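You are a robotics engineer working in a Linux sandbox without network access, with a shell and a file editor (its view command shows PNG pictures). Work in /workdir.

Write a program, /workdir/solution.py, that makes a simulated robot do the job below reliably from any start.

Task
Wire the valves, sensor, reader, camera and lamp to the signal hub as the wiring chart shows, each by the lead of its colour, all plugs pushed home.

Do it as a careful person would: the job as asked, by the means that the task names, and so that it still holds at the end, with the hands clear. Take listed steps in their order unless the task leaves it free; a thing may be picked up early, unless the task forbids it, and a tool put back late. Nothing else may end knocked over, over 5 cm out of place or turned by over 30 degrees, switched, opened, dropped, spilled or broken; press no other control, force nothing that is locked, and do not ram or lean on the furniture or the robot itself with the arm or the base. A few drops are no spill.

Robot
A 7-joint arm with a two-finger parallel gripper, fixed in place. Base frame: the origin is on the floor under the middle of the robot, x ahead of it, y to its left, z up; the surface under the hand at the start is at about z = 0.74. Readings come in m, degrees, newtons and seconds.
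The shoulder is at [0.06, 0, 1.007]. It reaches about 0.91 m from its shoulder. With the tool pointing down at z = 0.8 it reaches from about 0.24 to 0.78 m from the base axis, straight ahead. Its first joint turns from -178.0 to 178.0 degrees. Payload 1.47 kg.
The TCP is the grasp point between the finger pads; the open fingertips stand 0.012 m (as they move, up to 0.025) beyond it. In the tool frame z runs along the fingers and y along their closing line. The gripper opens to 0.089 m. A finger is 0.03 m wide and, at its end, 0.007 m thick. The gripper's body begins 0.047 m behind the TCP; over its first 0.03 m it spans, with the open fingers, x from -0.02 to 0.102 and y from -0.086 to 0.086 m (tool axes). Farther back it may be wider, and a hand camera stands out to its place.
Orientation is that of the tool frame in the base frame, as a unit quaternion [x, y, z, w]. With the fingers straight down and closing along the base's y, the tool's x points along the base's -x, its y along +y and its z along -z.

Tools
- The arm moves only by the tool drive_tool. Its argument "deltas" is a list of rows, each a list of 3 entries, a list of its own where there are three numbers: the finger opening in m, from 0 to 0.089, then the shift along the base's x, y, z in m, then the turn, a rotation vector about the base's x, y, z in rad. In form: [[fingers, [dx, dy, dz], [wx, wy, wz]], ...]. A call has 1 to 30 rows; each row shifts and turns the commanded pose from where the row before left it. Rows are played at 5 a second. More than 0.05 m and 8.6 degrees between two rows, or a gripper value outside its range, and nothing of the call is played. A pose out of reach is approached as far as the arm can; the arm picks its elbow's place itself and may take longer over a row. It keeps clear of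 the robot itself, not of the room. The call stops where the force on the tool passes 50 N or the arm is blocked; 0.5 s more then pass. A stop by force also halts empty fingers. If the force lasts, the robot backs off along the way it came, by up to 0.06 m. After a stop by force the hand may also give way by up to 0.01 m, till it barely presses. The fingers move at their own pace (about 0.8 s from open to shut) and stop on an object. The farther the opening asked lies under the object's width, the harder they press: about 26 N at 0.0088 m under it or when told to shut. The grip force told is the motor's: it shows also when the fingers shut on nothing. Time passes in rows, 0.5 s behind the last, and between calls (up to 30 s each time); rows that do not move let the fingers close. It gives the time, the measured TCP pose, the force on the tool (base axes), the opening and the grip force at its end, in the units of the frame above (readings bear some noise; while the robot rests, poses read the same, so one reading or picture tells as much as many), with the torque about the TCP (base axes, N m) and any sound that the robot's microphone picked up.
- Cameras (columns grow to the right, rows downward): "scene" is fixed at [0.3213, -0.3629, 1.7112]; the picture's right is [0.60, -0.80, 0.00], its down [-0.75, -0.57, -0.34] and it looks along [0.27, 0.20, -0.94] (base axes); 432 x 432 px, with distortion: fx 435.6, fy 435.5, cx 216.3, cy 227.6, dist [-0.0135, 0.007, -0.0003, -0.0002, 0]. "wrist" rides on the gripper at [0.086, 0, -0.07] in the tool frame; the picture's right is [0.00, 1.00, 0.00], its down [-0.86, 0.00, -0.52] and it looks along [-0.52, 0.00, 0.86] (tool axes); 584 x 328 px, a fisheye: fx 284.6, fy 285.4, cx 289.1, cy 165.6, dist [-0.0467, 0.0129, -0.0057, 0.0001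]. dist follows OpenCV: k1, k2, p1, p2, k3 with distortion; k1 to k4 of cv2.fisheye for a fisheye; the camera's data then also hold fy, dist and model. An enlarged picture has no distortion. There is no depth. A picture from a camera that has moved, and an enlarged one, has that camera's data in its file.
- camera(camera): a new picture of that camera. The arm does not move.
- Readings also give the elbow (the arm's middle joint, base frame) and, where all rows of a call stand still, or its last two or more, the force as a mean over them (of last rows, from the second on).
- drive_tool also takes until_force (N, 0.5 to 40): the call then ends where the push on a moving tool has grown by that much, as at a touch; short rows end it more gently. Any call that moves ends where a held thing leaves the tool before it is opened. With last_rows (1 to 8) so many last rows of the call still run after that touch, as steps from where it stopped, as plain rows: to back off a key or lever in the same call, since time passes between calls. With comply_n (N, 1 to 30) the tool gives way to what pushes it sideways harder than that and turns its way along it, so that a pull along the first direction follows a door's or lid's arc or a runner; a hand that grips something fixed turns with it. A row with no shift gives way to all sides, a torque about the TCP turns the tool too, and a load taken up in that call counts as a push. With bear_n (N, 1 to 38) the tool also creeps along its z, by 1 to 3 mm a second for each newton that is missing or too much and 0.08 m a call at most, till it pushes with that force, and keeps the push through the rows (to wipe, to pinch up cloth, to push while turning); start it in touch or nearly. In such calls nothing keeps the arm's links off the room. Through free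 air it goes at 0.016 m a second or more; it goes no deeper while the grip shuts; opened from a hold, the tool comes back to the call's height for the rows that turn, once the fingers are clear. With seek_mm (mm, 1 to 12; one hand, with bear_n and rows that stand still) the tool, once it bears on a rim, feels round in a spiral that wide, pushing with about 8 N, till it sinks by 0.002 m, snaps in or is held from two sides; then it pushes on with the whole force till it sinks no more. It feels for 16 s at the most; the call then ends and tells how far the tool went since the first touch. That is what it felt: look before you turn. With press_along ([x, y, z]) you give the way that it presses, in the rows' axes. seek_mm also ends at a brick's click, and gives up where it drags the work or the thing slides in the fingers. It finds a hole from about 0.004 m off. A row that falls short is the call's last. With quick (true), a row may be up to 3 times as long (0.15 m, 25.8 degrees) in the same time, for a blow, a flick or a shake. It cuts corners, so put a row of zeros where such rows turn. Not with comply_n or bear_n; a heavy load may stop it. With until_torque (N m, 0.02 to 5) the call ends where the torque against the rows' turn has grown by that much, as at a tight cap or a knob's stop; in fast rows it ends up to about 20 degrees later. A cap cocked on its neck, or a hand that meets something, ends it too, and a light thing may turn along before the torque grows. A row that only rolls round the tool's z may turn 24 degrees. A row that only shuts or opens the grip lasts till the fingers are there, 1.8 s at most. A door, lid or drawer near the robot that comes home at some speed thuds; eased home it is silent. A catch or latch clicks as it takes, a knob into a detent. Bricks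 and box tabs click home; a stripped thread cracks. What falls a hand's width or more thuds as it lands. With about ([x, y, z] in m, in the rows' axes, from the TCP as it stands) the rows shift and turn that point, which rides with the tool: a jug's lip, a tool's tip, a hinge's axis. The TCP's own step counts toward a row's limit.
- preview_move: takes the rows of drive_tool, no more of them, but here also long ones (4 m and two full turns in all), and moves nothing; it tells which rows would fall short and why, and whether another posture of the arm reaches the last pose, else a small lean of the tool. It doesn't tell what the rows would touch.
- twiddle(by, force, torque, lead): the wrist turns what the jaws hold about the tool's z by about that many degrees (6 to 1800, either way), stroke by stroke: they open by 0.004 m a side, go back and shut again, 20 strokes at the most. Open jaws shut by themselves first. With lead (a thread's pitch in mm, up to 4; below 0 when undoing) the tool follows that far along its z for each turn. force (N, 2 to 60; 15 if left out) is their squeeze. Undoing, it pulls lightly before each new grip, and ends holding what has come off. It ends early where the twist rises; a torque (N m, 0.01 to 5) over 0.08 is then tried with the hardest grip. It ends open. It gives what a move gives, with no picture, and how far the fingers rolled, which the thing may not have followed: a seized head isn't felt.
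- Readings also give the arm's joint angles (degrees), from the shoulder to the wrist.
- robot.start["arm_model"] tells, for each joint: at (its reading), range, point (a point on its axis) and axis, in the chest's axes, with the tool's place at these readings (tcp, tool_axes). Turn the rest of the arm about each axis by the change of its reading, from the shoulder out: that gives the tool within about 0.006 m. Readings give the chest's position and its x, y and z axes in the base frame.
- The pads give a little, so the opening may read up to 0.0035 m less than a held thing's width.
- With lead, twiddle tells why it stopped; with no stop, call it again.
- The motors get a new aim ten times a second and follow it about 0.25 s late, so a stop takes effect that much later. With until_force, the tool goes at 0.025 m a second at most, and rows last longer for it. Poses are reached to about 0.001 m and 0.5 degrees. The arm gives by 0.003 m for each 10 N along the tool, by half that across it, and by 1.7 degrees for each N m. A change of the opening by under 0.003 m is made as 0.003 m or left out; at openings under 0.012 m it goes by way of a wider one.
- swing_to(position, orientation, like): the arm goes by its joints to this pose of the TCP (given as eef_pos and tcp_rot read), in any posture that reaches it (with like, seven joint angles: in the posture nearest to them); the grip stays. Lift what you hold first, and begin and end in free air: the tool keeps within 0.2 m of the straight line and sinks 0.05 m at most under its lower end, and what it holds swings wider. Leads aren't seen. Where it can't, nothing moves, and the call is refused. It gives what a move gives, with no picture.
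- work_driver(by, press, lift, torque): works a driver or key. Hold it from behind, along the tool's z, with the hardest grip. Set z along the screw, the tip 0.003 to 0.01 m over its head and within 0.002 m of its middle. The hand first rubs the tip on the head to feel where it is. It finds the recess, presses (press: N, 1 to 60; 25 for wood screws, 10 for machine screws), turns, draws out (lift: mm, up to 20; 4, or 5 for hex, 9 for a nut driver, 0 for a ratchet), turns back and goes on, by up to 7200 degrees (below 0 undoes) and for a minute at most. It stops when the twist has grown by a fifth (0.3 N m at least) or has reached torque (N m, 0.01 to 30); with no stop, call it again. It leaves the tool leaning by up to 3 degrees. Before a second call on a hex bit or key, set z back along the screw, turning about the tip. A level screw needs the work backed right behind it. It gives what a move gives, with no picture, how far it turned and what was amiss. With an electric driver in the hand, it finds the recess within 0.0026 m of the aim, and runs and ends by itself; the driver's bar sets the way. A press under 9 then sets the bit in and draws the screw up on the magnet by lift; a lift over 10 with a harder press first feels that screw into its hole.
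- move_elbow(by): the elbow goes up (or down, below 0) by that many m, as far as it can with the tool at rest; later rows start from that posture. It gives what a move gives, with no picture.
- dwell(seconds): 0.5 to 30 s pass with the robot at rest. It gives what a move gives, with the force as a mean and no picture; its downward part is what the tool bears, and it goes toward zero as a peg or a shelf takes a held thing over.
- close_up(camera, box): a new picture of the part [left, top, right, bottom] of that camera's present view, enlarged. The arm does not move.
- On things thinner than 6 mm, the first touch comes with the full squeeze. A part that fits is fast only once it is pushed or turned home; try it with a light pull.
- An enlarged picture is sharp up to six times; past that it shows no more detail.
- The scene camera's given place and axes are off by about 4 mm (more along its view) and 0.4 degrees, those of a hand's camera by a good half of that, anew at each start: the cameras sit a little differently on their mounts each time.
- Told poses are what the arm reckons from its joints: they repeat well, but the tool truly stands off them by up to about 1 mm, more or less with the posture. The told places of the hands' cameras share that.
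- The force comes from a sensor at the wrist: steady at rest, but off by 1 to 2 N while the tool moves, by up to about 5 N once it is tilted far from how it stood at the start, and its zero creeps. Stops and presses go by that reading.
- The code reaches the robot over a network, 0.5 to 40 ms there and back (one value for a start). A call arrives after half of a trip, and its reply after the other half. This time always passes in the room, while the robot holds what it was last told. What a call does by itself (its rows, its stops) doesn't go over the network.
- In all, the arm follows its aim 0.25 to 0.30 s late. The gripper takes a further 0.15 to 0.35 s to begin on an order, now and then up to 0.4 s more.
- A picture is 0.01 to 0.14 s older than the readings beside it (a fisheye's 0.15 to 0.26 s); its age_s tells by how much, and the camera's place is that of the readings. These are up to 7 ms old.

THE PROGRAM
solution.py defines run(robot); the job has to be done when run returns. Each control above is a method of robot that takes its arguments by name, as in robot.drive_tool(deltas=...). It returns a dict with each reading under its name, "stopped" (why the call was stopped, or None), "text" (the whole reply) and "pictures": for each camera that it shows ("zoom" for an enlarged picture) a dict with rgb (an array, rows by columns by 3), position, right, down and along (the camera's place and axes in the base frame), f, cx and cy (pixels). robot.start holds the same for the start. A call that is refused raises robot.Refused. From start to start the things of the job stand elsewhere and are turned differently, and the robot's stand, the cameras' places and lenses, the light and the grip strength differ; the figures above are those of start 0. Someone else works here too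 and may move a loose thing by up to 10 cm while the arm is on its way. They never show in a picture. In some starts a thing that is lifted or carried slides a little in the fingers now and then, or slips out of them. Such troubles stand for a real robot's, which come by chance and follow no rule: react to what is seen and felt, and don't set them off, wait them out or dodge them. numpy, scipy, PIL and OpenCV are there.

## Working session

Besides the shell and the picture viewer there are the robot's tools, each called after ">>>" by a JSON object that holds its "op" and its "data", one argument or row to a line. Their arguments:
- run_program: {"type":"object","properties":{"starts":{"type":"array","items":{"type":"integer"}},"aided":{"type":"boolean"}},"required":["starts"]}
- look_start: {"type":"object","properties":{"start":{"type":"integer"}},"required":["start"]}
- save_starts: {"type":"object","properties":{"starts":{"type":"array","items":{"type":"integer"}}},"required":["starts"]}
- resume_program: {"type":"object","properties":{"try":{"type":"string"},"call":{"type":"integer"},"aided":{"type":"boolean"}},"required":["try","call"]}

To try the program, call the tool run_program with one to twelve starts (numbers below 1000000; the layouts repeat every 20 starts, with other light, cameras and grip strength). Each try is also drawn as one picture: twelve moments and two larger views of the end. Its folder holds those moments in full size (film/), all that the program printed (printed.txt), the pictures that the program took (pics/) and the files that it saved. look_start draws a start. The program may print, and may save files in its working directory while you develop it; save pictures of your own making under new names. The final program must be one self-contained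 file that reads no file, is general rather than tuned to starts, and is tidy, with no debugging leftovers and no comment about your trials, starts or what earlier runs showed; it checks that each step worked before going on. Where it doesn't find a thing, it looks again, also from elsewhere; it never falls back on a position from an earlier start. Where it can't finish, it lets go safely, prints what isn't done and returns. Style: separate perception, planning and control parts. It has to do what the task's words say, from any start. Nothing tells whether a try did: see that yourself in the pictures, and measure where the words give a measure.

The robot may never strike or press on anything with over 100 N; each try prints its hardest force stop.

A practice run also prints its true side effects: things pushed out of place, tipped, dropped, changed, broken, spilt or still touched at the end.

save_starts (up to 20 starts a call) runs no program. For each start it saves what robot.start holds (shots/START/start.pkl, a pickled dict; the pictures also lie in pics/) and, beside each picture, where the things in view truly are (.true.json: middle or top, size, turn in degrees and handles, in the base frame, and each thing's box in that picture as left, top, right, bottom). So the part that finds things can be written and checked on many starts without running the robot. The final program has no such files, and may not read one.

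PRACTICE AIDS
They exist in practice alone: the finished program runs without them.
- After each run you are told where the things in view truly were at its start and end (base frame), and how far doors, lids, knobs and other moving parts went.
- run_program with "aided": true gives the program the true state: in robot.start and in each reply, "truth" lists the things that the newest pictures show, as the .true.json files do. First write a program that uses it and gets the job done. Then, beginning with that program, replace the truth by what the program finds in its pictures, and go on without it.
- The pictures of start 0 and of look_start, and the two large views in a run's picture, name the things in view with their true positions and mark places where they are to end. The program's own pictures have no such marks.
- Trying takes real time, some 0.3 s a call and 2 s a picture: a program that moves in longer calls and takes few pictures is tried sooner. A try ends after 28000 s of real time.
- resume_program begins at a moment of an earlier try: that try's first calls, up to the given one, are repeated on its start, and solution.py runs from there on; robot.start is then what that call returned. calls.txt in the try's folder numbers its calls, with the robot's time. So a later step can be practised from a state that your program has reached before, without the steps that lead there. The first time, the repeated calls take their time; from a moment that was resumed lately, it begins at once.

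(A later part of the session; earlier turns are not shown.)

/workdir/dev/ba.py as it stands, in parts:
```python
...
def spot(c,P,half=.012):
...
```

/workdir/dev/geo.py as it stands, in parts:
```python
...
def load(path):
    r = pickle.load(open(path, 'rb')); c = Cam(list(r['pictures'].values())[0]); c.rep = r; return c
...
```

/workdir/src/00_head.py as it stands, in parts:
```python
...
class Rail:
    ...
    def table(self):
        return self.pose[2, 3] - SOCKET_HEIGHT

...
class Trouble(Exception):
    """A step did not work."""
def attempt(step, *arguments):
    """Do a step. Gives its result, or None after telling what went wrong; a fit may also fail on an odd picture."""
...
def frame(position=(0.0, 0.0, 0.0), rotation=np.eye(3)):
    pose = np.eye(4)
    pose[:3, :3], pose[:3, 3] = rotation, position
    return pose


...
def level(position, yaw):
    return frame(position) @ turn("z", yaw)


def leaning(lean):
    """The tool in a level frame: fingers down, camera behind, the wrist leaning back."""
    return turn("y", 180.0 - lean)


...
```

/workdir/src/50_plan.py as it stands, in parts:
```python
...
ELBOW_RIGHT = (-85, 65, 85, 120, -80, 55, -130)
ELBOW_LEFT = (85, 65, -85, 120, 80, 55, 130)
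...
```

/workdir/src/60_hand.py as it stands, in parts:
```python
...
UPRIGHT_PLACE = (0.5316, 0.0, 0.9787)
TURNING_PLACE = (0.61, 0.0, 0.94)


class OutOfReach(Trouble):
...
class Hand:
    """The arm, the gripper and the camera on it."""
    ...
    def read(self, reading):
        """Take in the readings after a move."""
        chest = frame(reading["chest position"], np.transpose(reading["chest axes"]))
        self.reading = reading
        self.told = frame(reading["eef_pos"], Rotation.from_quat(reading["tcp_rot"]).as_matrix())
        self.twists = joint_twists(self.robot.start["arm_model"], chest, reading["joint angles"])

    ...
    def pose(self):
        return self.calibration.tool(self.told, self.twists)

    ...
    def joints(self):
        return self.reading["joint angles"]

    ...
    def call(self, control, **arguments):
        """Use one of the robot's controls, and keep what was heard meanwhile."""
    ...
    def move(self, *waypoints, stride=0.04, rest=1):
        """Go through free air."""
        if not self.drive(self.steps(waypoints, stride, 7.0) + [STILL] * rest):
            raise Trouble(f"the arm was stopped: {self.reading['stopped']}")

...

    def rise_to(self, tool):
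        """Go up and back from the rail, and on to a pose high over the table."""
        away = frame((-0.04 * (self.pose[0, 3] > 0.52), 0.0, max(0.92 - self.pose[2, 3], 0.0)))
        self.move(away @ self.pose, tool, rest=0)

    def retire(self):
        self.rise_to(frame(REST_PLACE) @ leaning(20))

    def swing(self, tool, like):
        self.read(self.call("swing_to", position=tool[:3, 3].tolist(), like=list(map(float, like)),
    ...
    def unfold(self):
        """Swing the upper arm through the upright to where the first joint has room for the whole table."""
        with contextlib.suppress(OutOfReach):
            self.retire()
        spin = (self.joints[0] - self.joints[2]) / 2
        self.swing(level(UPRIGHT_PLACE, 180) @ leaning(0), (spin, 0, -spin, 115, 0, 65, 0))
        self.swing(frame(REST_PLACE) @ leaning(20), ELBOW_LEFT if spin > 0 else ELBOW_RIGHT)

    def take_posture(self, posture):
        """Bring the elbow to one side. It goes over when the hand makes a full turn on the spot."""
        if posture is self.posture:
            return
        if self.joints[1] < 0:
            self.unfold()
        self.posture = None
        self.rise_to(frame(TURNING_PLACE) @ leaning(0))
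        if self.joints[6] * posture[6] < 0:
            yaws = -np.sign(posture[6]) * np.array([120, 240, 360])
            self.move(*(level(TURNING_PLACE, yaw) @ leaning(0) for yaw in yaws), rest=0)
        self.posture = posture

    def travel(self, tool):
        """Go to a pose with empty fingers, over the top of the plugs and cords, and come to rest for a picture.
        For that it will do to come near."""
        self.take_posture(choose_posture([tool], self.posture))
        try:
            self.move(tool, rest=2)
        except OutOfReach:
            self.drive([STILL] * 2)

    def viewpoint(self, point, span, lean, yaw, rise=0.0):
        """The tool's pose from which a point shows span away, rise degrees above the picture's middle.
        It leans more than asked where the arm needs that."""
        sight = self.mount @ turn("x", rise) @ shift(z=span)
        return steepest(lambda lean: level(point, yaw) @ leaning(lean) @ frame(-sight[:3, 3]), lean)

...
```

```bash
cd /workdir && ls runs | tail -5; for d in runs/023*; do echo $d; cut -c1-260 $d/printed.txt | head -40; done; cat dev/t54.py
```

```text
022_start3
022_start4
022_start5
023_start0
023_start4
runs/023_start0
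    #1 drive_tool 4 {} 1.5s t=1.5 (439.7,-0.5,1030.3 y-0.1 p-20.4 r-0.1) F[-0.1  0.3 -0.2] o88.7 j[  62  -56  -45  141  -49   70 -141] 
    #2 swing_to 0 {'position': [0.5316, 0.0, 0.9787], 'like': [53.85, 0.0, -53.85, 115.0, 0.0, 65.0, 0.0]} 3.1s t=5.0 (531.7,0.1,978.6 y180.0 p0.1 r0.0) F[-0.2 -0.2 -0.1] o88.7 j[ 47   0 -47 115   0  65   0] 
    #3 swing_to 0 {'position': [0.44, 0.0, 1.03], 'like': [85.0, 65.0, -85.0, 120.0, 80.0, 55.0, 130.0]} 2.5s t=8.2 (440.3,0.4,1030.4 y0.3 p-19.9 r-0.2) F[-0.1  0.2 -0.1] o88.7 j[  92   80 -132  138   68   97  127] 
    #4 drive_tool 6 {} 1.2s t=10.0 (610.2,-0.7,939.3 y-0.5 p0.1 r0.1) F[ 0.3 -0.1  0. ] o88.7 j[  58   71 -101   95   70   99  140] 
    #5 drive_tool 10 {} 1.7s t=12.5 (624.0,-300.8,890.4 y0.2 p-5.4 r-0.0) F[ 0.29 -0.47 -0.06] o88.7 j[ 18  73 -90  80  78  90 117] 
    #6 drive_tool 10 {} 2.2s t=15.1 (609.9,0.0,939.3 y-0.2 p-0.0 r-0.3) F[-0.2 -0.6 -0.3] o88.7 j[  58   73 -102   95   71  100  140] 
    #7 drive_tool 30 {} 3.9s t=21.6 (610.1,0.6,939.3 y-159.9 p0.2 r0.0) F[ 0.1 -0.1  0.3] o88.7 j[ 60  51 -85  97  52  82 -52] 
    #8 drive_tool 24 {} 4.6s t=27.8 (610.3,0.4,939.1 y0.3 p0.2 r0.3) F[ 0.  -0.2 -0.2] o88.7 j[ -20   18   23  100   -7   64 -175] 
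    #9 drive_tool 10 {} 2.5s t=31.1 (624.3,299.2,890.2 y0.1 p-4.9 r-0.1) F[ 0.03  0.05 -0.02] o88.7 j[   9   36   26   84  -20   60 -140] 
    #10 drive_tool 10 {} 1.6s t=33.6 (610.3,1.4,939.5 y0.3 p-0.0 r0.1) F[0.1 0.4 0. ] o88.7 j[ -20   18   22  100   -7   63 -175] 
    #11 drive_tool 30 {} 4.3s t=40.1 (610.2,-2.1,939.6 y159.5 p-0.0 r-0.1) F[-0.1 -0.2  0. ] o88.7 j[  1  16  -1 101   0  63  20] 
    #12 drive_tool 24 {} 4.4s t=45.5 (610.4,-1.6,940.3 y-0.6 p-0.2 r-0.2) F[-0.2 -0.1 -0.1] o88.7 j[ 18  17 -20 101   6  63 176] 
    #13 drive_tool 5 {} 1.6s t=47.1 (624.4,-100.9,889.2 y0.1 p-4.7 r-0.2) F[ 0.17 -0.38 -0.13] o88.7 j[ 11  22 -24 104  13  51 161] 
    #14 drive_tool 5 {} 1.1s t=48.6 (609.8,0.5,939.3 y-0.3 p0.2 r0.3) F[ 0.1 -0.4 -0.1] o88.7 j[ 20  18 -22 100   8  64 175] 
    #15 drive_tool 30 {} 3.6s t=55.1 (610.5,1.0,940.5 y-159.9 p-0.2 r0.2) F[-0.2 -0.2  0. ] o88.7 j[ -1  17   1 100  -1  63 -20] 
    #16 drive_tool 24 {} 3.4s t=60.5 (610.0,0.4,940.0 y0.5 p-0.5 r-0.1) F[-0.2 -0.2 -0.1] o88.7 j[ -18   17   20  101   -6   63 -176] 
    #17 drive_tool 5 {} 1.9s t=62.0 (624.8,99.7,889.5 y-0.2 p-4.8 r0.0) F[ 0.11  0.33 -0.05] o88.7 j[  -9   22   22  104  -12   51 -162] 
    #18 drive_tool 5 {} 1.6s t=63.6 (609.0,0.3,940.2 y0.2 p0.1 r0.3) F[0.1 0.1 0. ] o88.7 j[ -18   17   20  100   -6   63 -176] 
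    #19 drive_tool 30 {} 6.2s t=70.1 (611.4,0.2,940.1 y159.9 p-0.1 r-0.5) F[ 0.  -0.2 -0.1] o88.7 j[  3  17  -3 100   2  63  19] 
    #20 drive_tool 24 {} 4.4s t=75.5 (611.4,0.1,940.9 y-0.2 p0.1 r-0.3) F[-0.3 -0.1  0. ] o88.7 j[ 20  18 -22 100   7  64 176] 
    #21 drive_tool 10 {} 2.1s t=78.0 (623.7,-300.8,889.3 y0.2 p-5.0 r-0.0) F[-0.09 -0.41 -0.12] o88.7 j[-10  36 -26  84  20  60 140] 
    #22 drive_tool 10 {} 1.8s t=80.8 (610.1,0.5,940.0 y-0.3 p-0.2 r0.0) F[-0.2 -0.1 -0.1] o88.7 j[ 20  18 -22 101   7  63 175] 
    #23 drive_tool 30 {} 4.1s t=87.3 (610.4,0.1,939.7 y-159.7 p0.0 r0.0) F[-0.2  0.   0.1] o88.7 j[ -1  17   2 100   0  63 -20] 
    #24 drive_tool 24 {} 3.3s t=92.7 (610.6,-0.1,940.0 y0.3 p-0.1 r-0.0) F[-0.2  0.   0.1] o88.7 j[ -18   18   20  100   -7   63 -176] 
    #25 drive_tool 10 {} 1.9s t=95.2 (624.6,300.0,889.4 y0.0 p-4.9 r-0.1) F[ 0.07  0.4  -0.15] o88.7 j[  11   36   24   84  -19   60 -140] 
                                                                                                                                                                                                                                                                    
END 71 s real
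runs/023_start4
    #1 drive_tool 9 {} 2.1s t=2.4 (439.0,0.1,1029.7 y0.3 p-19.8 r-0.2) F[0.1 0.  0.1] o88.9 j[  22  -37  -19  144  -16   53 -167] 
    #2 swing_to 0 {'position': [0.5316, 0.0, 0.9787], 'like': [20.6, 0.0, -20.6, 115.0, 0.0, 65.0, 0.0]} 3.5s t=6.4 (531.6,-0.3,978.2 y179.9 p-0.1 r-0.1) F[0.  0.  0.3] o88.9 j[ 16   0 -16 115   0  65   0] 
    #3 swing_to 0 {'position': [0.44, 0.0, 1.03], 'like': [85.0, 65.0, -85.0, 120.0, 80.0, 55.0, 130.0]} 3.5s t=9.8 (440.2,0.7,1029.7 y-0.1 p-20.1 r0.1) F[0.2 0.1 0.2] o88.9 j[  91   81 -132  138   68   97  127] 
    #4 drive_tool 6 {} 1.5s t=11.5 (610.4,0.0,940.5 y-0.0 p0.5 r-0.1) F[ 0.1 -0.1  0. ] o88.9 j[  58   72 -101   94   70   99  140] 
    #5 drive_tool 30 {} 5.5s t=18.1 (610.0,-0.4,940.3 y-159.6 p-0.5 r-0.1) F[-0.1  0.  -0.1] o88.9 j[ 59  50 -84  96  50  81 -52] 
    #6 drive_tool 24 {} 4.0s t=23.5 (610.8,-0.1,941.0 y0.5 p-0.3 r-0.2) F[-0.1  0.4 -0.5] o88.9 j[ -21   18   23  101   -8   63 -175] 
    #7 drive_tool 10 {} 2.0s t=26.0 (623.2,300.6,888.8 y-0.1 p-5.2 r0.3) F[ 0.17  0.41 -0.08] o88.9 j[   9   36   26   84  -20   59 -140] 
    #8 drive_tool 10 {} 1.6s t=28.6 (610.9,-0.1,940.6 y0.3 p-0.0 r0.1) F[0.2 0.1 0.3] o88.9 j[ -20   18   23  100   -8   64 -175] 
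    #9 drive_tool 30 {} 4.2s t=35.1 (609.1,-0.8,940.5 y159.5 p0.3 r-0.3) F[0.  0.  0.3] o88.9 j[  0  16   0 101   0  62  20] 
    #10 drive_tool 24 {} 5.2s t=40.5 (608.7,-1.7,940.4 y-1.0 p0.1 r-0.3) F[-0.4 -0.3  0. ] o88.9 j[ 21  18 -24 100   7  64 176] 
    #11 drive_tool 10 {} 2.0s t=43.0 (625.1,-297.9,889.0 y0.5 p-4.7 r0.1) F[ 0.38 -0.56  0.03] o88.9 j[ -9  37 -26  84  21  60 139] 
    #12 drive_tool 10 {} 1.5s t=45.6 (609.7,-1.3,940.5 y-0.3 p-0.2 r-0.1) F[0.4 0.  0. ] o88.9 j[ 20  18 -23 101   8  63 175] 
    #13 drive_tool 30 {} 4.2s t=52.1 (609.7,0.7,939.9 y-159.7 p-0.2 r0.2) F[-0.2 -0.3 -0.1] o88.9 j[  0  16   0 100   0  63 -20] 
    #14 drive_tool 24 {} 3.9s t=57.5 (609.7,1.0,940.2 y0.3 p0.0 r-0.1) F[ 0.   0.4 -0.1] o88.9 j[ -20   18   22  100   -8   63 -175] 
    #15 drive_tool 5 {} 1.9s t=59.0 (624.1,101.8,889.7 y0.1 p-5.0 r0.5) F[ 0.23  0.43 -0.23] o88.9 j[ -11   22   24  105  -12   51 -162] 
    #16 drive_tool 5 {} 1.5s t=60.6 (609.8,0.7,939.3 y0.3 p-0.1 r-0.0) F[ 0.2  0.4 -0.2] o88.9 j[ -20   18   22  101   -7   63 -175] 
    #17 drive_tool 30 {} 4.2s t=67.2 (610.2,-0.3,939.9 y159.6 p-0.1 r-0.3) F[ 0.   0.2 -0.1] o88.9 j[  1  16  -1 101   1  63  20] 
    #18 drive_tool 24 {} 3.9s t=72.7 (610.4,-0.6,940.4 y-0.7 p0.2 r-0.0) F[-0.2  0.2  0. ] o88.9 j[ 20  18 -23 100   8  64 175] 
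    #19 drive_tool 5 {} 2.1s t=74.2 (624.5,-98.9,888.9 y0.1 p-4.8 r-0.2) F[ 0.24 -0.4  -0.13] o88.9 j[ 12  22 -25 104  13  51 161] 
    #20 drive_tool 5 {} 1.1s t=75.8 (609.6,-0.2,940.8 y-0.2 p-0.5 r0.1) F[ 0.3 -0.1  0.4] o88.9 j[ 20  17 -23 101   8  63 175] 
    #21 drive_tool 30 {} 3.6s t=82.3 (610.1,0.0,940.1 y-159.6 p0.1 r0.1) F[0. 0. 0.] o88.9 j[  0  16   0 101   0  63 -20] 
    #22 drive_tool 24 {} 3.3s t=87.7 (609.8,0.6,940.4 y0.5 p0.1 r-0.1) F[0.1 0.  0. ] o88.9 j[ -17   17   19  100   -6   64 -176] 
    #23 drive_tool 10 {} 1.9s t=90.2 (624.6,300.9,889.4 y-0.1 p-4.8 r0.2) F[ 0.11  0.22 -0.01] o88.9 j[  11   36   24   84  -18   60 -141] 
    #24 drive_tool 10 {} 2.0s t=93.5 (609.8,1.5,939.7 y0.2 p-0.1 r-0.1) F[-0.2 -0.1  0.1] o88.9 j[ -17   17   20  100   -6   63 -176] 
    #25 drive_tool 30 {} 4.3s t=100.9 (610.1,-1.5,939.6 y159.9 p-0.2 r0.2) F[-0.3  0.   0.1] o88.9 j[  3  17  -3 100   1  63  19] 
    #26 drive_tool 24 {} 3.8s t=106.2 (609.9,-1.1,939.8 y-0.3 p0.1 r-0.1) F[ 0.  -0.1 -0.2] o88.9 j[ 19  18 -22 100   7  64 175] 
    #27 drive_tool 10 {} 2.0s t=108.8 (624.4,-298.9,889.3 y-0.1 p-5.0 r0.0) F[-0.02 -0.53 -0.05] o88.9 j[-10  36 -25  84  20  60 140] 
                                                                                                                                                                                                                                                                    
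END 80 s real
from lib import *
M=pickle.load(open('../shots/0/start.pkl','rb'))['arm_model']
def fk(q):
    T=shift(z=1.007); pts=[]
    for a,p,ax,qq in zip(M['at'],M['point'],M['axis'],q):
        pts.append(apply(T,p)); T=T@nudge([*p,*np.array(ax)*np.radians(qq-a)])@frame(np.negative(p))
    return T@frame(M['tcp'],np.array(M['tool_axes']).T),np.array(pts)
if __name__=='__main__':
    T,p=fk([-6,38,75,114,-62,141,7]); print(T,p,apply(T,(.086,0,-.07)))
    R=np.array([-108,64,132,139,-56,79,-136]); L=np.array([92,81,-132,138,68,97,127]); L2=np.array([108,63,-132,139,56,78,136])
    for via in ([0,-37,0,144,0,50,0],[22,-37,-19,144,-17,52,-167],[-22,-37,19,144,17,52,167],[0,-25,0,130,0,65,0],[0,-15,0,120,0,70,0],[0,0,0,100,0,70,0]):
        V,_=fk(via); print(via,V[:3,3],V[:3,2],V[:3,0])
        for a in (R,L,L2):
            A=fk(a)[0][:3,3]; P=np.array([fk(a+(np.array(via)-a)*t)[0][:3,3] for t in np.linspace(0,1,41)])
            d=V[:3,3]-A; u=np.clip((P-A)@d/(d@d),0,1); print('   off %.3f sink %.3f maxx %.3f'%(np.linalg.norm(P-A-u[:,None]*d,axis=1).max(),min(A[2],V[2,3])-P[:,2].min(),P[:,0].max()))
```

```bash
cd /workdir && python - <<'E'
import re
p='src/60_hand.py'; s=open(p).read()
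s=s.replace("""            self.move(*(level(TURNING_PLACE, yaw) @ leaning(0) for yaw in yaws), rest=0)
        self.posture = posture
""","""            self.move(*(level(TURNING_PLACE, yaw) @ leaning(0) for yaw in yaws), rest=0)
            self.read(self.call("move_elbow", by=ELBOW_HEIGHT - self.reading["elbow"][2]))
        self.posture = posture
""")
s=s.replace("TURNING_PLACE = (0.61, 0.0, 0.94)\n","TURNING_PLACE = (0.61, 0.0, 0.94)\nELBOW_HEIGHT = 1.11\n")
open(p,'w').write(s)
E
cat > dev/x_swing.py <<'E'
def _run(robot):
    hand = Hand(robot)
    first = int(robot.start["joint angles"][1]) % 2
    for i in range(6):
        attempt(hand.take_posture, (ELBOW_LEFT, ELBOW_RIGHT)[(i + first) % 2]); print(hand.reading['elbow'])
        hand.travel(hand.viewpoint((0.68, [-.3, .3, -.1, .1][i % 4] * (1 - 2 * first), 0.75), 0.25, 5, 0))
E
./build.sh dev dev/x_swing.py
```

```text
2192 solution.py
```

>>> {"op": "run_program", "data": {
  "starts": [0,4],
  "aided": true
}}

```text
start 0: the program ran to its end; ended at 107 s after 30 calls; force stops 0; side effects: none; picture: runs/024_start0/film.png
truly, at the start (base frame, m): red lead middle [0.487, 0.058, 0.743]; red plug middle [0.596, 0.048, 0.747], turned -107.0 degrees; red plug middle [0.602, 0.024, 0.747], turned -101.0 degrees; blue lead middle [0.542, 0.125, 0.743]; blue plug middle [0.653, 0.168, 0.747], turned -82.0 degrees; blue plug middle [0.66, 0.116, 0.747], turned -82.0 degrees; yellow lead middle [0.527, -0.035, 0.743]; yellow plug middle [0.646, -0.015, 0.747], turned -93.0 degrees; yellow plug middle [0.643, -0.067, 0.747], turned -93.0 degrees; black lead middle [0.498, -0.149, 0.743]; black plug middle [0.61, -0.108, 0.747], turned -82.0 degrees; black plug middle [0.616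, -0.159, 0.747], turned -82.0 degrees; green lead middle [0.54, -0.42, 0.743]; green plug middle [0.645, -0.365, 0.747], turned -75.0 degrees; green plug middle [0.658, -0.415, 0.747], turned -75.0 degrees; purple lead middle [0.472, -0.25, 0.743]
truly, at the end (base frame, m): red lead middle [0.487, 0.058, 0.743]; red plug middle [0.596, 0.048, 0.747], turned -107.0 degrees; red plug middle [0.602, 0.024, 0.747], turned -101.0 degrees; blue lead middle [0.542, 0.125, 0.743]; blue plug middle [0.653, 0.168, 0.747], turned -82.0 degrees; blue plug middle [0.66, 0.116, 0.747], turned -82.0 degrees; yellow lead middle [0.527, -0.035, 0.743]; yellow plug middle [0.646, -0.015, 0.747], turned -93.0 degrees; yellow plug middle [0.643, -0.067, 0.747], turned -93.0 degrees; black lead middle [0.498, -0.149, 0.743]; black plug middle [0.61, -0.108, 0.747], turned -82.0 degrees; black plug middle [0.616, -0.159, 0.747], turned -82.0 degrees; green lead middle [0.54, -0.42, 0.743]; green plug middle [0.645, -0.365, 0.747], turned -75.0 degrees; green plug middle [0.658, -0.415, 0.747], turned -75.0 degrees; purple lead middle [0.472, -0.25, 0.743]
.4 (610.8,1.5,939.7 y-0.5 p-0.0 r-0.2) F[-0.1  0.2 -1. ] o88.7 j[  58   72 -101   95   70   99  141] 
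[0.2481, 0.2079, 1.108]
    #25 drive_tool 10 {} 2.7s t=85.0 (623.4,-301.1,889.3 y0.1 p-5.0 r-0.1) F[ 0.22 -0.63 -0.06] o88.7 j[ 18  72 -89  80  77  90 118] 
    #26 drive_tool 10 {} 2.5s t=88.3 (610.4,-1.0,940.0 y-0.1 p-0.1 r0.1) F[-0.2 -0.1  0.1] o88.7 j[  58   72 -101   95   71   99  140] 
    #27 drive_tool 30 {} 6.0s t=95.6 (610.2,1.7,940.5 y-159.9 p0.2 r0.0) F[-0.2  0.  -0.1] o88.7 j[ 60  50 -85  97  51  81 -52] 
    #28 drive_tool 24 {} 7.3s t=101.7 (610.7,2.4,940.7 y0.1 p0.1 r-0.1) F[-0.1  0.  -0.1] o88.7 j[ -18   18   21  100   -7   64 -175] 
    #29 move_elbow 0 {'by': -0.1610999999999998} 2.8s t=103.7 (610.5,1.0,940.6 y-0.1 p0.1 r0.2) F[ 0.  -0.3 -0.1] o88.7 j[ -58   70  100   95  -69   98 -140] 
[0.247, -0.2051, 1.1141]
    #30 drive_tool 10 {} 3.5s t=107.1 (624.4,300.1,888.9 y0.2 p-5.0 r-0.2) F[-0.14  0.26 -0.15] o88.7 j[ -17   71   88   79  -76   89 -118] 
                                                                                                                                                                                                                                                                                                                                                                                                                                                                                                                                                                                                                                                                                                                                                                                                                                                                                                                                                                                                                                                                                                                                                                                                                                                                                                                                                                                                                                                                                                                                                            
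END 93 s real

start 4: the program ran to its end; ended at 123 s after 33 calls; force stops 0; side effects: none; picture: runs/024_start4/film.png
truly, at the start (base frame, m): red lead middle [0.527, -0.026, 0.744]; red plug middle [0.634, 0.025, 0.747], turned -74.0 degrees; red plug middle [0.643, -0.018, 0.747], turned -76.0 degrees; blue lead middle [0.475, 0.089, 0.743]; blue plug middle [0.584, 0.136, 0.747], turned -79.0 degrees; blue plug middle [0.594, 0.085, 0.747], turned -79.0 degrees; yellow lead middle [0.521, -0.087, 0.744]; yellow plug middle [0.637, -0.069, 0.747], turned -93.0 degrees; yellow plug middle [0.64, -0.117, 0.747], turned -92.0 degrees; black lead middle [0.513, -0.22, 0.743]; black plug middle [0.615, -0.159, 0.747], turned -72.0 degrees; black plug middle [0.631, -0.208, 0.747], turned -72.0 degrees; green lead middle [0.513, -0.414, 0.743]; green plug middle [0.624, -0.372, 0.747], turned -82.0 degrees; green plug middle [0.631, -0.424, 0.747], turned -82.0 degrees; purple lead middle [0.505, -0.322, 0.743]
truly, at the end (base frame, m): red lead middle [0.527, -0.026, 0.744]; red plug middle [0.634, 0.025, 0.747], turned -74.0 degrees; red plug middle [0.643, -0.018, 0.747], turned -76.0 degrees; blue lead middle [0.475, 0.089, 0.743]; blue plug middle [0.584, 0.136, 0.747], turned -79.0 degrees; blue plug middle [0.594, 0.085, 0.747], turned -79.0 degrees; yellow lead middle [0.521, -0.087, 0.744]; yellow plug middle [0.637, -0.069, 0.747], turned -93.0 degrees; yellow plug middle [0.64, -0.117, 0.747], turned -92.0 degrees; black lead middle [0.513, -0.22, 0.743]; black plug middle [0.615, -0.159, 0.747], turned -72.0 degrees; black plug middle [0.631, -0.208, 0.747], turned -72.0 degrees; green lead middle [0.513, -0.414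, 0.743]; green plug middle [0.624, -0.372, 0.747], turned -82.0 degrees; green plug middle [0.631, -0.424, 0.747], turned -82.0 degrees; purple lead middle [0.505, -0.322, 0.743]
.0 (609.9,1.1,940.6 y0.6 p-0.2 r0.3) F[-0.2 -0.1 -0.1] o88.9 j[ -58   72  102   95  -71   99 -140] 
[0.248, -0.2081, 1.1061]
    #28 drive_tool 10 {} 1.9s t=102.5 (624.0,301.7,889.2 y0.1 p-4.5 r0.1) F[ 0.42  0.31 -0.12] o88.9 j[ -17   73   90   79  -77   91 -118] 
    #29 drive_tool 10 {} 1.8s t=105.1 (609.9,0.1,940.3 y0.2 p-0.2 r0.3) F[-0.2  0.   0.2] o88.9 j[ -58   73  102   95  -72  100 -140] 
    #30 drive_tool 30 {} 5.6s t=111.6 (610.5,-0.5,939.0 y159.5 p-0.2 r-0.3) F[ 0.  -0.4  0.2] o88.9 j[-60  51  85  97 -52  82  53] 
    #31 drive_tool 24 {} 5.0s t=117.8 (610.6,-1.0,939.1 y-0.3 p-0.2 r-0.6) F[ 0.  -0.1 -0.1] o88.9 j[ 21  18 -24 100   7  63 175] 
    #32 move_elbow 0 {'by': -0.1610999999999998} 2.0s t=119.8 (611.1,-0.1,939.6 y-0.3 p-0.2 r-0.5) F[-0.1 -0.2 -0.2] o88.9 j[  58   72 -101   95   71   99  140] 
[0.2481, 0.2079, 1.1059]
    #33 drive_tool 10 {} 2.5s t=123.1 (624.3,-299.3,889.4 y0.1 p-4.9 r0.1) F[-0.04 -0.46  0.01] o88.9 j[ 18  73 -90  79  77  90 118] 
                                                                                                                                                                                                                                                                                                                                                                                                                                                                                                                                                                                                                                                                                                                                                                                                                                                                                                                                                                                                                                                                                                                                                                                                                                                                                    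                                                                                                                                                                                                                                                                        
END 105 s real
```

```bash
cd /workdir && python - <<'E'
import re
p='src/60_hand.py'; s=open(p).read()
old=s[s.index('    def take_posture'):s.index('    def travel')]
new='''    def take_posture(self, posture):
        """Bring the elbow to one side. It comes up and over the top when the hand makes a full turn on the spot."""
        if posture is self.posture:
            return
        if self.joints[1] < 0:
            self.unfold()
        self.posture = None
        self.rise_to(frame(TURNING_PLACE) @ leaning(0))
        if self.joints[6] * posture[6] < 0:
            yaws = -np.sign(posture[6]) * np.array([120, 240, 360])
            self.move(*(level(TURNING_PLACE, yaw) @ leaning(0) for yaw in yaws), rest=0)
        if self.reading["elbow"][2] > ELBOW_HEIGHT + 0.03:
            self.read(self.call("move_elbow", by=ELBOW_HEIGHT - self.reading["elbow"][2]))
        if self.joints[6] * posture[6] < 0:
            raise Trouble("the elbow did not go over to the other side")
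        self.posture = posture

'''
s=s.replace(old,new)
old=s[s.index('    def rise_to'):s.index('    def retire')]
new='''    def rise_to(self, tool):
        """Go up and back from the rail, as far as the arm can, and on to a pose high over the table."""
        away = frame((-0.04 * (self.pose[0, 3] > 0.52), 0.0, max(0.92 - self.pose[2, 3], 0.0)))
        try:
            self.move(away @ self.pose, tool, rest=0)
        except OutOfReach:
            self.move(tool, rest=0)

'''
s=s.replace(old,new)
open(p,'w').write(s)
E
grep -n "SWING_" src/*.py; awk 'length>120' src/*.py; python - <<'E'
import pickle,glob,numpy as np
for f in sorted(glob.glob('/workdir/shots/*/start.pkl'),key=lambda f:int(f.split('/')[-2])):
    s=pickle.load(open(f,'rb')); print(f.split('/')[-2],np.round(s['joint angles']),np.round(s['eef_pos'],3))
E
grep -h "out of reach" runs/021*/printed.txt | cut -c1-330 | head -20
```

```text
0 [  82.  -40.  -66.  119.  -37.   82. -153.] [ 0.48  -0.024  1.011]
1 [  89.  -39.  -56.  121.  -31.   84. -137.] [0.436 0.098 1.04 ]
2 [  76.  -52.  -57.  126.  -41.   89. -146.] [ 0.43  -0.024  1.019]
3 [  68.  -35.  -33.  124.  -19.   87. -139.] [0.371 0.125 1.078]
4 [  36.   -3.    0.   96.    0.   87. -144.] [0.432 0.269 1.114]
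5 [  71.  -37.  -36.  116.  -21.   94. -141.] [0.38  0.094 1.12 ]
6 [  63.  -33.  -25.  124.  -14.   87. -138.] [0.35  0.152 1.088]
7 [  77.  -46.  -55.  119.  -36.   91. -148.] [ 0.438 -0.013  1.057]
8 [  40.  -12.   -3.  109.   -1.   83. -142.] [0.39  0.249 1.094]
9 [-51. -28.   0. 121.   0.  87. 130.] [ 0.273 -0.257  1.103]
10 [-36.   2.  -3. 105.   0.  74. 140.] [ 0.434 -0.31   1.03 ]
11 [  87.  -42.  -62.  122.  -36.   82. -143.] [0.46  0.044 1.012]
12 [  68.  -52.  -46.  124.  -34.   96. -149.] [ 0.391 -0.029  1.069]
13 [-34.   1.  -3. 105.   0.  73. 143.] [ 0.447 -0.293  1.029]
14 [-43. -14.  18. 124.   4.  70. 153.] [ 0.434 -0.162  1.012]
15 [-58. -30.  -1. 135.  -1.  76. 122.] [ 0.227 -0.278  1.03 ]
16 [-59.  -9.  -1. 108.  -0.  81. 120.] [ 0.274 -0.375  1.083]
17 [-48. -12.   0. 113.   0.  79. 132.] [ 0.338 -0.31   1.068]
18 [  77.  -47.  -61.  120.  -39.   88. -152.] [ 0.456 -0.048  1.03 ]
19 [  96.  -30.  -74.  109.  -29.   81. -150.] [0.513 0.053 1.038]
```

```bash
cd /workdir && python - <<'E'
p='src/60_hand.py'; s=open(p).read()
s=s.replace("""        if self.joints[1] < 0:
            self.unfold()
        self.posture = None
""","""        self.posture = None
        if self.joints[1] < 10:
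            self.unfold()
""")
s=s.replace("""        if self.joints[6] * posture[6] < 0:
            raise Trouble("the elbow did not go over to the other side")
""","""        if self.joints[6] * posture[6] < 0 or self.joints[1] < 10:
            raise Trouble("the elbow did not go to its side")
""")
s=s.replace("""        with contextlib.suppress(OutOfReach):
            self.retire()
        spin =""","""        self.retire()
        spin =""")
open(p,'w').write(s)
E
grep -n contextlib src/*.py; sed -n 100,150p src/60_hand.py
```

```text
src/00_head.py:13:import contextlib
        self.move(frame(target[:3, 3] - (self.pose @ held)[:3, 3]) @ self.pose, stride=0.005)

    def set_fingers(self, opening):
        self.opening = opening
        self.drive([STILL] * 3)

    def rise_to(self, tool):
        """Go up and back from the rail, as far as the arm can, and on to a pose high over the table."""
        away = frame((-0.04 * (self.pose[0, 3] > 0.52), 0.0, max(0.92 - self.pose[2, 3], 0.0)))
        try:
            self.move(away @ self.pose, tool, rest=0)
        except OutOfReach:
            self.move(tool, rest=0)

    def retire(self):
        self.rise_to(frame(REST_PLACE) @ leaning(20))

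    def swing(self, tool, like):
        self.read(self.call("swing_to", position=tool[:3, 3].tolist(), like=list(map(float, like)),
                            orientation=Rotation.from_matrix(tool[:3, :3]).as_quat().tolist()))
        if self.reading["stopped"]:
            raise Trouble(f"the arm was stopped: {self.reading['stopped']}")

    def unfold(self):
        """Swing the upper arm through the upright to where the first joint has room for the whole table."""
        self.retire()
        spin = (self.joints[0] - self.joints[2]) / 2
        self.swing(level(UPRIGHT_PLACE, 180) @ leaning(0), (spin, 0, -spin, 115, 0, 65, 0))
        self.swing(frame(REST_PLACE) @ leaning(20), ELBOW_LEFT if spin > 0 else ELBOW_RIGHT)

    def take_posture(self, posture):
        """Bring the elbow to one side. It comes up and over the top when the hand makes a full turn on the spot."""
        if posture is self.posture:
            return
        self.posture = None
        if self.joints[1] < 10:
            self.unfold()
        self.rise_to(frame(TURNING_PLACE) @ leaning(0))
        if self.joints[6] * posture[6] < 0:
            yaws = -np.sign(posture[6]) * np.array([120, 240, 360])
            self.move(*(level(TURNING_PLACE, yaw) @ leaning(0) for yaw in yaws), rest=0)
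        if self.reading["elbow"][2] > ELBOW_HEIGHT + 0.03:
            self.read(self.call("move_elbow", by=ELBOW_HEIGHT - self.reading["elbow"][2]))
        if self.joints[6] * posture[6] < 0 or self.joints[1] < 10:
            raise Trouble("the elbow did not go to its side")
        self.posture = posture

    def travel(self, tool):
        """Go to a pose with empty fingers, over the top of the plugs and cords, and come to rest for a picture.
        For that it will do to come near."""
        self.take_posture(choose_posture([tool], self.posture))
```

```bash
cd /workdir && python - <<'E'
p='src/60_hand.py'; s=open(p).read()
s=s.replace("""        self.retire()
        spin =""","""        with contextlib.suppress(OutOfReach):
            self.retire()
        spin =""")
open(p,'w').write(s)
E
./build.sh dev; cp -r src src_v8
```

```text
2192 solution.py
```

>>> {"op": "run_program", "data": {
  "starts": [140,141,143,144,146,149,150,153,155,156,157,158],
  "aided": true
}}

```text
start 140: the program ran to its end; ended at 845 s after 447 calls; force stops 0; side effects: none; picture: runs/025_start140/film.png
truly, at the start (base frame, m): red lead middle [0.487, 0.058, 0.743]; red plug middle [0.596, 0.048, 0.747], turned -107.0 degrees; red plug middle [0.602, 0.024, 0.747], turned -101.0 degrees; blue lead middle [0.542, 0.125, 0.743]; blue plug middle [0.653, 0.168, 0.747], turned -82.0 degrees; blue plug middle [0.66, 0.116, 0.747], turned -82.0 degrees; yellow lead middle [0.527, -0.035, 0.743]; yellow plug middle [0.646, -0.015, 0.747], turned -93.0 degrees; yellow plug middle [0.643, -0.067, 0.747], turned -93.0 degrees; black lead middle [0.498, -0.149, 0.743]; black plug middle [0.61, -0.108, 0.747], turned -82.0 degrees; black plug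 middle [0.616, -0.159, 0.747], turned -82.0 degrees; green lead middle [0.54, -0.42, 0.743]; green plug middle [0.645, -0.365, 0.747], turned -75.0 degrees; green plug middle [0.658, -0.415, 0.747], turned -75.0 degrees; purple lead middle [0.472, -0.25, 0.743]
truly, at the end (base frame, m): red lead middle [0.596, 0.084, 0.763]; red plug middle [0.693, 0.202, 0.78], turned -90.0 degrees; red plug middle [0.693, -0.035, 0.78], turned -91.0 degrees; blue lead middle [0.584, 0.081, 0.762]; blue plug middle [0.693, 0.158, 0.78], turned -90.0 degrees; blue plug middle [0.693, 0.005, 0.78], turned -90.0 degrees; yellow lead middle [0.585, 0.005, 0.76]; yellow plug middle [0.695, 0.083, 0.78], turned -90.0 degrees; yellow plug middle [0.695, -0.075, 0.78], turned -90.0 degrees; black lead middle [0.584, -0.189, 0.761]; black plug middle [0.693, -0.115, 0.78], turned -89.0 degrees; black plug middle [0.693, -0.265, 0.78], turned -91.0 degrees; green lead middle [0.598, -0.277, 0.763]; green plug middle [0.693, -0.155, 0.78], turned -88.0 degrees; green plug middle [0.693, -0.4, 0.78], turned -91.0 degrees; purple lead middle [0.586, -0.28, 0.76]
77 -48] 
    #443 drive_tool 24 {} 3.7s t=837.6 (610.5,-0.1,940.7 y0.1 p-0.1 r-0.3) F[ 0.6  0.4 -0.2] o22.8 j[ -18   17   20  100   -7   63 -175] 
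    #444 move_elbow 0 {'by': -0.16199999999999992} 1.5s t=839.7 (610.8,-0.6,941.5 y-0.1 p-0.2 r-0.1) F[ 0.7  0.5 -0.1] o22.8 j[ -58   72  102   95  -71   99 -140] 
    #445 drive_tool 8 {} 1.7s t=841.8 (704.7,203.0,920.6 y0.1 p-1.7 r-0.1) F[ 1.16  0.81 -0.05] o22.8 j[ -15   73   89   56  -76   98 -138] 
    #446 close_up 0 {'box': [233, 42, 339, 148]} 1.6s TRUE (693,202,780 y0 t90) (693,-35,780 y-1 t89)
  fit_seated_plug[pic446, (709.0,201.1,783.0 y-0.1 p0.0 r0.0), red] = [(709.4,199.7,782.7 y0.3 p0.0 r0.2), 0.9613] cpu0.3
  plug_at = (709.4,199.7,779.6 y0.3 p0.0 r0.2) cpu0.4
  examine = (709.4,199.7,779.6 y0.3 p0.0 r0.2) cpu0.4
  check = True cpu0.4
  audit = True cpu4.4
All plugs are home.
    #447 drive_tool 11 {} 2.9s t=844.9 (439.6,0.8,1030.1 y0.1 p-20.4 r0.1) F[0.9 0.8 0. ] o22.8 j[ -90   82  132  138  -69   98 -127] 
                                                                                                                                                                                                                                                                                                                                                                                                                                                                                                                                                                                                                                                                                                                                                                                                                                                                                                                                                                                                                                                                                                                                                                                                                                                                                                                                                                                                                                                                                                                                                            
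END 1608 s real

start 141: the program ran to its end; ended at 915 s after 495 calls; force stops 0; side effects: none; picture: runs/025_start141/film.png
truly, at the start (base frame, m): red lead middle [0.475, 0.049, 0.743]; red plug middle [0.583, 0.097, 0.747], turned -79.0 degrees; red plug middle [0.593, 0.046, 0.747], turned -79.0 degrees; blue lead middle [0.543, 0.14, 0.743]; blue plug middle [0.646, 0.198, 0.747], turned -74.0 degrees; blue plug middle [0.661, 0.148, 0.747], turned -74.0 degrees; yellow lead middle [0.535, -0.016, 0.743]; yellow plug middle [0.655, 0.002, 0.747], turned -94.0 degrees; yellow plug middle [0.651, -0.049, 0.747], turned -94.0 degrees; black lead middle [0.522, -0.128, 0.743]; black plug middle [0.64, -0.12, 0.747], turned -99.0 degrees; black plug middle [0.632, -0.171, 0.747], turned -99.0 degrees; green lead middle [0.465, -0.379, 0.743]; green plug middle [0.569, -0.321, 0.747], turned -73.0 degrees; green plug middle [0.583, -0.371, 0.747], turned -73.0 degrees; purple lead middle [0.534, -0.224, 0.743]
truly, at the end (base frame, m): red lead middle [0.597, 0.083, 0.762]; red plug middle [0.693, 0.202, 0.78], turned -90.0 degrees; red plug middle [0.693, -0.035, 0.78], turned -90.0 degrees; blue lead middle [0.584, 0.081, 0.762]; blue plug middle [0.693, 0.158, 0.78], turned -90.0 degrees; blue plug middle [0.693, 0.005, 0.781], turned -90.0 degrees; yellow lead middle [0.585, 0.005, 0.76]; yellow plug middle [0.695, 0.083, 0.78], turned -90.0 degrees; yellow plug middle [0.695, -0.075, 0.78], turned -90.0 degrees; black lead middle [0.584, -0.19, 0.761]; black plug middle [0.693, -0.115, 0.78], turned -90.0 degrees; black plug middle [0.693, -0.265, 0.78], turned -91.0 degrees; green lead middle [0.597, -0.276, 0.767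]; green plug middle [0.693, -0.155, 0.78], turned -90.0 degrees; green plug middle [0.693, -0.401, 0.78], turned -90.0 degrees; purple lead middle [0.583, -0.262, 0.76]
-48] 
    #491 drive_tool 24 {} 2.9s t=908.1 (611.0,0.1,941.0 y0.3 p-0.2 r-0.5) F[-0.6 -0.6 -0.4] o22.7 j[ -18   18   21  100   -8   63 -175] 
    #492 move_elbow 0 {'by': -0.16179999999999994} 1.5s t=910.1 (610.5,-0.5,940.4 y0.0 p-0.2 r-0.1) F[-0.3 -1.2 -0.5] o22.7 j[ -58   72  101   95  -71   99 -140] 
    #493 drive_tool 8 {} 1.6s t=912.2 (704.9,202.9,920.2 y-0.0 p-1.8 r0.1) F[ 0.09 -0.56  0.12] o22.7 j[ -15   72   88   57  -75   96 -137] 
    #494 close_up 0 {'box': [239, 47, 339, 147]} 1.7s TRUE (693,202,780 y0 t90) (693,-35,780 y0 t90)
  fit_seated_plug[pic494, (709.7,201.1,780.5 y0.0 p0.0 r0.0), red] = [(712.5,199.3,780.6 y-0.1 p1.1 r0.3), 0.8882] cpu0.2
  plug_at = (712.5,199.3,779.6 y-0.1 p1.1 r0.3) cpu0.4
  examine = (712.5,199.3,779.6 y-0.1 p1.1 r0.3) cpu0.4
  check = True cpu0.4
  audit = True cpu3.6
All plugs are home.
    #495 drive_tool 11 {} 1.8s t=915.2 (438.9,0.6,1029.5 y0.5 p-20.0 r-0.1) F[-0.8 -1.3 -0.5] o22.7 j[ -90   82  132  138  -68   99 -127] 
                                                                                                                                                                                                                                                                                                                                                                                                                                                                                                                                                                                                                                                                                                                                                                                                                                                                                                                                                                                                                                                                                                                                                                                                                                                                                               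                                                                                                                                                                                                                                                             
END 1707 s real

start 143: the program ran to its end; ended at 1000 s after 501 calls; force stops 0; side effects: none; picture: runs/025_start143/film.png
truly, at the start (base frame, m): red lead middle [0.444, 0.106, 0.743]; red plug middle [0.562, 0.119, 0.747], turned -97.0 degrees; red plug middle [0.556, 0.067, 0.747], turned -97.0 degrees; blue lead middle [0.542, 0.192, 0.743]; blue plug middle [0.656, 0.225, 0.747], turned -87.0 degrees; blue plug middle [0.659, 0.173, 0.747], turned -87.0 degrees; yellow lead middle [0.541, -0.007, 0.743]; yellow plug middle [0.652, 0.042, 0.747], turned -78.0 degrees; yellow plug middle [0.662, -0.009, 0.747], turned -78.0 degrees; black lead middle [0.517, -0.137, 0.744]; black plug middle [0.604, -0.053, 0.747], turned -59.0 degrees; black plug middle [0.631, -0.107, 0.748], turned -60.0 degrees; green lead middle [0.531, -0.297, 0.743]; green plug middle [0.649, -0.308, 0.747], turned -108.0 degrees; green plug middle [0.633, -0.357, 0.747], turned -108.0 degrees; purple lead middle [0.535, -0.149, 0.745]
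truly, at the end (base frame, m): red lead middle [0.596, 0.133, 0.763]; red plug middle [0.693, 0.252, 0.78], turned -90.0 degrees; red plug middle [0.693, 0.015, 0.78], turned -90.0 degrees; blue lead middle [0.584, 0.131, 0.762]; blue plug middle [0.693, 0.208, 0.781], turned -90.0 degrees; blue plug middle [0.693, 0.055, 0.78], turned -90.0 degrees; yellow lead middle [0.585, 0.054, 0.759]; yellow plug middle [0.695, 0.133, 0.78], turned -90.0 degrees; yellow plug middle [0.695, -0.025, 0.78], turned -90.0 degrees; black lead middle [0.587, -0.157, 0.761]; black plug middle [0.693, -0.065, 0.78], turned -90.0 degrees; black plug middle [0.693, -0.215, 0.78], turned -90.0 degrees; green lead middle [0.597, -0.227, 0.767]; green plug middle [0.693, -0.105, 0.781], turned -90.0 degrees; green plug middle [0.693, -0.351, 0.78], turned -90.0 degrees; purple lead middle [0.587, -0.19, 0.762]
09.5,209.6,784.2 y0.1 p0.0 r0.0), blue] = [(710.2,208.3,783.8 y-0.1 p-2.3 r0.3), 0.8806] cpu0.3
  plug_at = (710.2,208.3,779.2 y-0.1 p-2.3 r0.3) cpu0.4
  examine = (710.2,208.3,779.2 y-0.1 p-2.3 r0.3) cpu0.4
  check = True cpu0.4
> check [red, D] [1841s]
> examine [red, D] [1841s]
> plug_at [red, D] [1841s]
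    #499 drive_tool 4 {} 1.3s t=996.3 (698.1,252.7,920.5 y0.0 p-5.2 r-0.1) F[-0.21 -0.09 -0.07] o22.8 j[ -11   72   88   59  -77   94 -132] 
    #500 close_up 0 {'box': [237, 43, 341, 147]} 1.5s TRUE (693,252,780 y0 t89) (693,15,780 y0 t89)
  fit_seated_plug[pic500, (709.4,253.6,782.0 y0.1 p0.0 r0.0), red] = [(709.7,253.5,781.9 y0.5 p0.7 r0.0), 0.9351] cpu0.2
  plug_at = (709.7,253.5,779.5 y0.5 p0.7 r0.0) cpu0.3
  examine = (709.7,253.5,779.5 y0.5 p0.7 r0.0) cpu0.3
  check = True cpu0.3
  audit = True cpu4.3
All plugs are home.
    #501 drive_tool 11 {} 2.2s t=1000.1 (440.0,0.0,1029.1 y-0.2 p-19.7 r0.0) F[-0.4 -0.1 -0.1] o22.8 j[ -91   81  132  138  -68   98 -127] 
                                                                                                                                                                                                                                                                                                                                                                                                                                                                                                                                                                                                                                                                                                                                                                                                                                                                                                                                                                                                                                                                                                                                                                                                                                                                                                                                                                                                                                                                                                                                                            
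END 1846 s real

start 144: the program ran to its end; ended at 875 s after 479 calls; force stops 0; side effects: none; picture: runs/025_start144/film.png
truly, at the start (base frame, m): red lead middle [0.527, -0.026, 0.744]; red plug middle [0.634, 0.025, 0.747], turned -74.0 degrees; red plug middle [0.643, -0.018, 0.747], turned -76.0 degrees; blue lead middle [0.475, 0.089, 0.743]; blue plug middle [0.584, 0.136, 0.747], turned -79.0 degrees; blue plug middle [0.594, 0.085, 0.747], turned -79.0 degrees; yellow lead middle [0.521, -0.087, 0.744]; yellow plug middle [0.637, -0.069, 0.747], turned -93.0 degrees; yellow plug middle [0.64, -0.117, 0.747], turned -92.0 degrees; black lead middle [0.513, -0.22, 0.743]; black plug middle [0.615, -0.159, 0.747], turned -72.0 degrees; black plug middle [0.631, -0.208, 0.747], turned -72.0 degrees; green lead middle [0.513, -0.414, 0.743]; green plug middle [0.624, -0.372, 0.747], turned -82.0 degrees; green plug middle [0.631, -0.424, 0.747], turned -82.0 degrees; purple lead middle [0.505, -0.322, 0.743]
truly, at the end (base frame, m): red lead middle [0.597, 0.034, 0.761]; red plug middle [0.693, 0.152, 0.78], turned -90.0 degrees; red plug middle [0.693, -0.085, 0.78], turned -91.0 degrees; blue lead middle [0.584, 0.031, 0.761]; blue plug middle [0.693, 0.108, 0.78], turned -90.0 degrees; blue plug middle [0.693, -0.045, 0.78], turned -90.0 degrees; yellow lead middle [0.585, -0.045, 0.76]; yellow plug middle [0.695, 0.033, 0.78], turned -90.0 degrees; yellow plug middle [0.695, -0.125, 0.78], turned -90.0 degrees; black lead middle [0.584, -0.239, 0.761]; black plug middle [0.693, -0.165, 0.78], turned -90.0 degrees; black plug middle [0.693, -0.315, 0.78], turned -91.0 degrees; green lead middle [0.597, -0.326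, 0.766]; green plug middle [0.693, -0.205, 0.78], turned -90.0 degrees; green plug middle [0.693, -0.451, 0.78], turned -90.0 degrees; purple lead middle [0.583, -0.311, 0.76]
g[pic476, (709.6,108.0,780.9 y-0.0 p0.0 r0.0), blue] = [(709.8,107.8,780.9 y-0.3 p0.7 r0.3), 0.9763] cpu0.3
  plug_at = (709.8,107.8,780.2 y-0.3 p0.7 r0.3) cpu0.4
  examine = (709.8,107.8,780.2 y-0.3 p0.7 r0.3) cpu0.4
  check = True cpu0.4
> check [red, D] [1687s]
> examine [red, D] [1687s]
> plug_at [red, D] [1687s]
    #477 drive_tool 4 {} 1.2s t=872.3 (705.7,152.4,920.7 y0.0 p-1.9 r-0.1) F[0.54 0.93 0.25] o22.8 j[ 50  68 -83  64  67  92 167] 
    #478 close_up 0 {'box': [236, 41, 342, 147]} 1.9s TRUE (693,152,780 y0 t90) (693,-85,780 y-1 t89)
  fit_seated_plug[pic478, (709.6,152.1,781.2 y-0.0 p0.0 r0.0), red] = [(709.8,151.7,781.2 y0.1 p0.6 r0.2), 0.9167] cpu0.3
  plug_at = (709.8,151.7,780.2 y0.1 p0.6 r0.2) cpu0.3
  examine = (709.8,151.7,780.2 y0.1 p0.6 r0.2) cpu0.3
  check = True cpu0.3
  audit = True cpu3.7
All plugs are home.
    #479 drive_tool 10 {} 1.6s t=875.2 (439.7,-1.1,1029.9 y-0.0 p-20.2 r0.2) F[0.3 0.6 0.5] o22.8 j[ 104   67 -131  139   59   82  133] 
                                                                                                                                                                                                                                                                                                                                                                                                                                                                                                                                                                                                                                                                                                                                                                                                                                                                                                                                                                                                                                                                                                                                                                                                                                                                                        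                                                                                                                                                                                                                                                                    
END 1692 s real

start 146: the program ran to its end; ended at 1041 s after 527 calls; force stops 0; side effects: none; picture: runs/025_start146/film.png
truly, at the start (base frame, m): red lead middle [0.495, 0.143, 0.743]; red plug middle [0.607, 0.128, 0.747], turned -119.0 degrees; red plug middle [0.595, 0.07, 0.747], turned -112.0 degrees; blue lead middle [0.463, 0.205, 0.744]; blue plug middle [0.574, 0.242, 0.747], turned -89.0 degrees; blue plug middle [0.584, 0.181, 0.748], turned -86.0 degrees; yellow lead middle [0.5, -0.004, 0.743]; yellow plug middle [0.615, 0.032, 0.747], turned -85.0 degrees; yellow plug middle [0.619, -0.02, 0.747], turned -85.0 degrees; black lead middle [0.534, -0.12, 0.743]; black plug middle [0.647, -0.085, 0.747], turned -86.0 degrees; black plug middle [0.651, -0.137, 0.747], turned -86.0 degrees; green lead middle [0.516, -0.349, 0.743]; green plug middle [0.629, -0.313, 0.747], turned -85.0 degrees; green plug middle [0.633, -0.364, 0.747], turned -85.0 degrees; purple lead middle [0.533, -0.218, 0.743]
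truly, at the end (base frame, m): red lead middle [0.596, 0.133, 0.763]; red plug middle [0.693, 0.252, 0.78], turned -89.0 degrees; red plug middle [0.693, 0.015, 0.78], turned -90.0 degrees; blue lead middle [0.584, 0.13, 0.762]; blue plug middle [0.693, 0.208, 0.78], turned -90.0 degrees; blue plug middle [0.693, 0.055, 0.78], turned -90.0 degrees; yellow lead middle [0.585, 0.055, 0.76]; yellow plug middle [0.695, 0.133, 0.78], turned -90.0 degrees; yellow plug middle [0.695, -0.025, 0.78], turned -90.0 degrees; black lead middle [0.583, -0.143, 0.762]; black plug middle [0.693, -0.065, 0.78], turned -89.0 degrees; black plug middle [0.693, -0.215, 0.78], turned -90.0 degrees; green lead middle [0.598, -0.222, 0.765]; green plug middle [0.693, -0.105, 0.78], turned -90.0 degrees; green plug middle [0.693, -0.35, 0.78], turned -91.0 degrees; purple lead middle [0.584, -0.225, 0.762]
4, (710.4,208.3,781.2 y0.0 p0.0 r0.0), blue] = [(710.6,208.1,781.2 y0.3 p0.6 r0.2), 0.9526] cpu0.3
  plug_at = (710.6,208.1,779.6 y0.3 p0.6 r0.2) cpu0.4
  examine = (710.6,208.1,779.6 y0.3 p0.6 r0.2) cpu0.4
  check = True cpu0.4
> check [red, D] [1812s]
> examine [red, D] [1812s]
> plug_at [red, D] [1812s]
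    #525 drive_tool 4 {} 1.0s t=1037.5 (698.4,252.3,920.1 y0.1 p-4.9 r-0.1) F[-0.92 -0.13  0.8 ] o22.8 j[ -11   71   86   58  -76   94 -133] 
    #526 close_up 0 {'box': [239, 44, 341, 146]} 1.4s TRUE (693,252,780 y1 t89) (693,15,780 y0 t89)
  fit_seated_plug[pic526, (710.4,252.3,781.2 y0.0 p0.0 r0.0), red] = [(710.6,252.1,781.2 y0.5 p0.8 r0.2), 0.8377] cpu0.3
  plug_at = (710.6,252.1,779.6 y0.5 p0.8 r0.2) cpu0.4
  examine = (710.6,252.1,779.6 y0.5 p0.8 r0.2) cpu0.4
  check = True cpu0.4
  audit = True cpu4.2
All plugs are home.
    #527 drive_tool 11 {} 1.7s t=1040.6 (438.9,0.0,1029.7 y-0.1 p-20.3 r0.1) F[-0.9  0.2  0.6] o22.8 j[ -92   81  132  138  -68   97 -127] 
                                                                                                                                                                                                                                                                                                                                                                                                                                                                                                                                                                                                                                                                                                                                                                                                                                                                                                                                                                                                                                                                                                                                                                                                                                                                                                                                                                                                                                                                                                                                                            
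END 1816 s real

start 149: the program ran to its end; ended at 978 s after 507 calls; force stops 0; side effects: none; picture: runs/025_start149/film.png
truly, at the start (base frame, m): red lead middle [0.481, 0.08, 0.744]; red plug middle [0.598, 0.053, 0.747], turned -111.0 degrees; red plug middle [0.58, 0.024, 0.747], turned -109.0 degrees; blue lead middle [0.484, 0.121, 0.744]; blue plug middle [0.578, 0.181, 0.747], turned -77.0 degrees; blue plug middle [0.609, 0.129, 0.747], turned -76.0 degrees; yellow lead middle [0.484, -0.034, 0.743]; yellow plug middle [0.605, -0.023, 0.747], turned -97.0 degrees; yellow plug middle [0.598, -0.074, 0.747], turned -97.0 degrees; black lead middle [0.509, -0.172, 0.743]; black plug middle [0.615, -0.12, 0.747], turned -75.0 degrees; black plug middle [0.628, -0.17, 0.747], turned -77.0 degrees; green lead middle [0.522, -0.428, 0.743]; green plug middle [0.621, -0.363, 0.747], turned -69.0 degrees; green plug middle [0.64, -0.411, 0.747], turned -69.0 degrees; purple lead middle [0.485, -0.239, 0.744]
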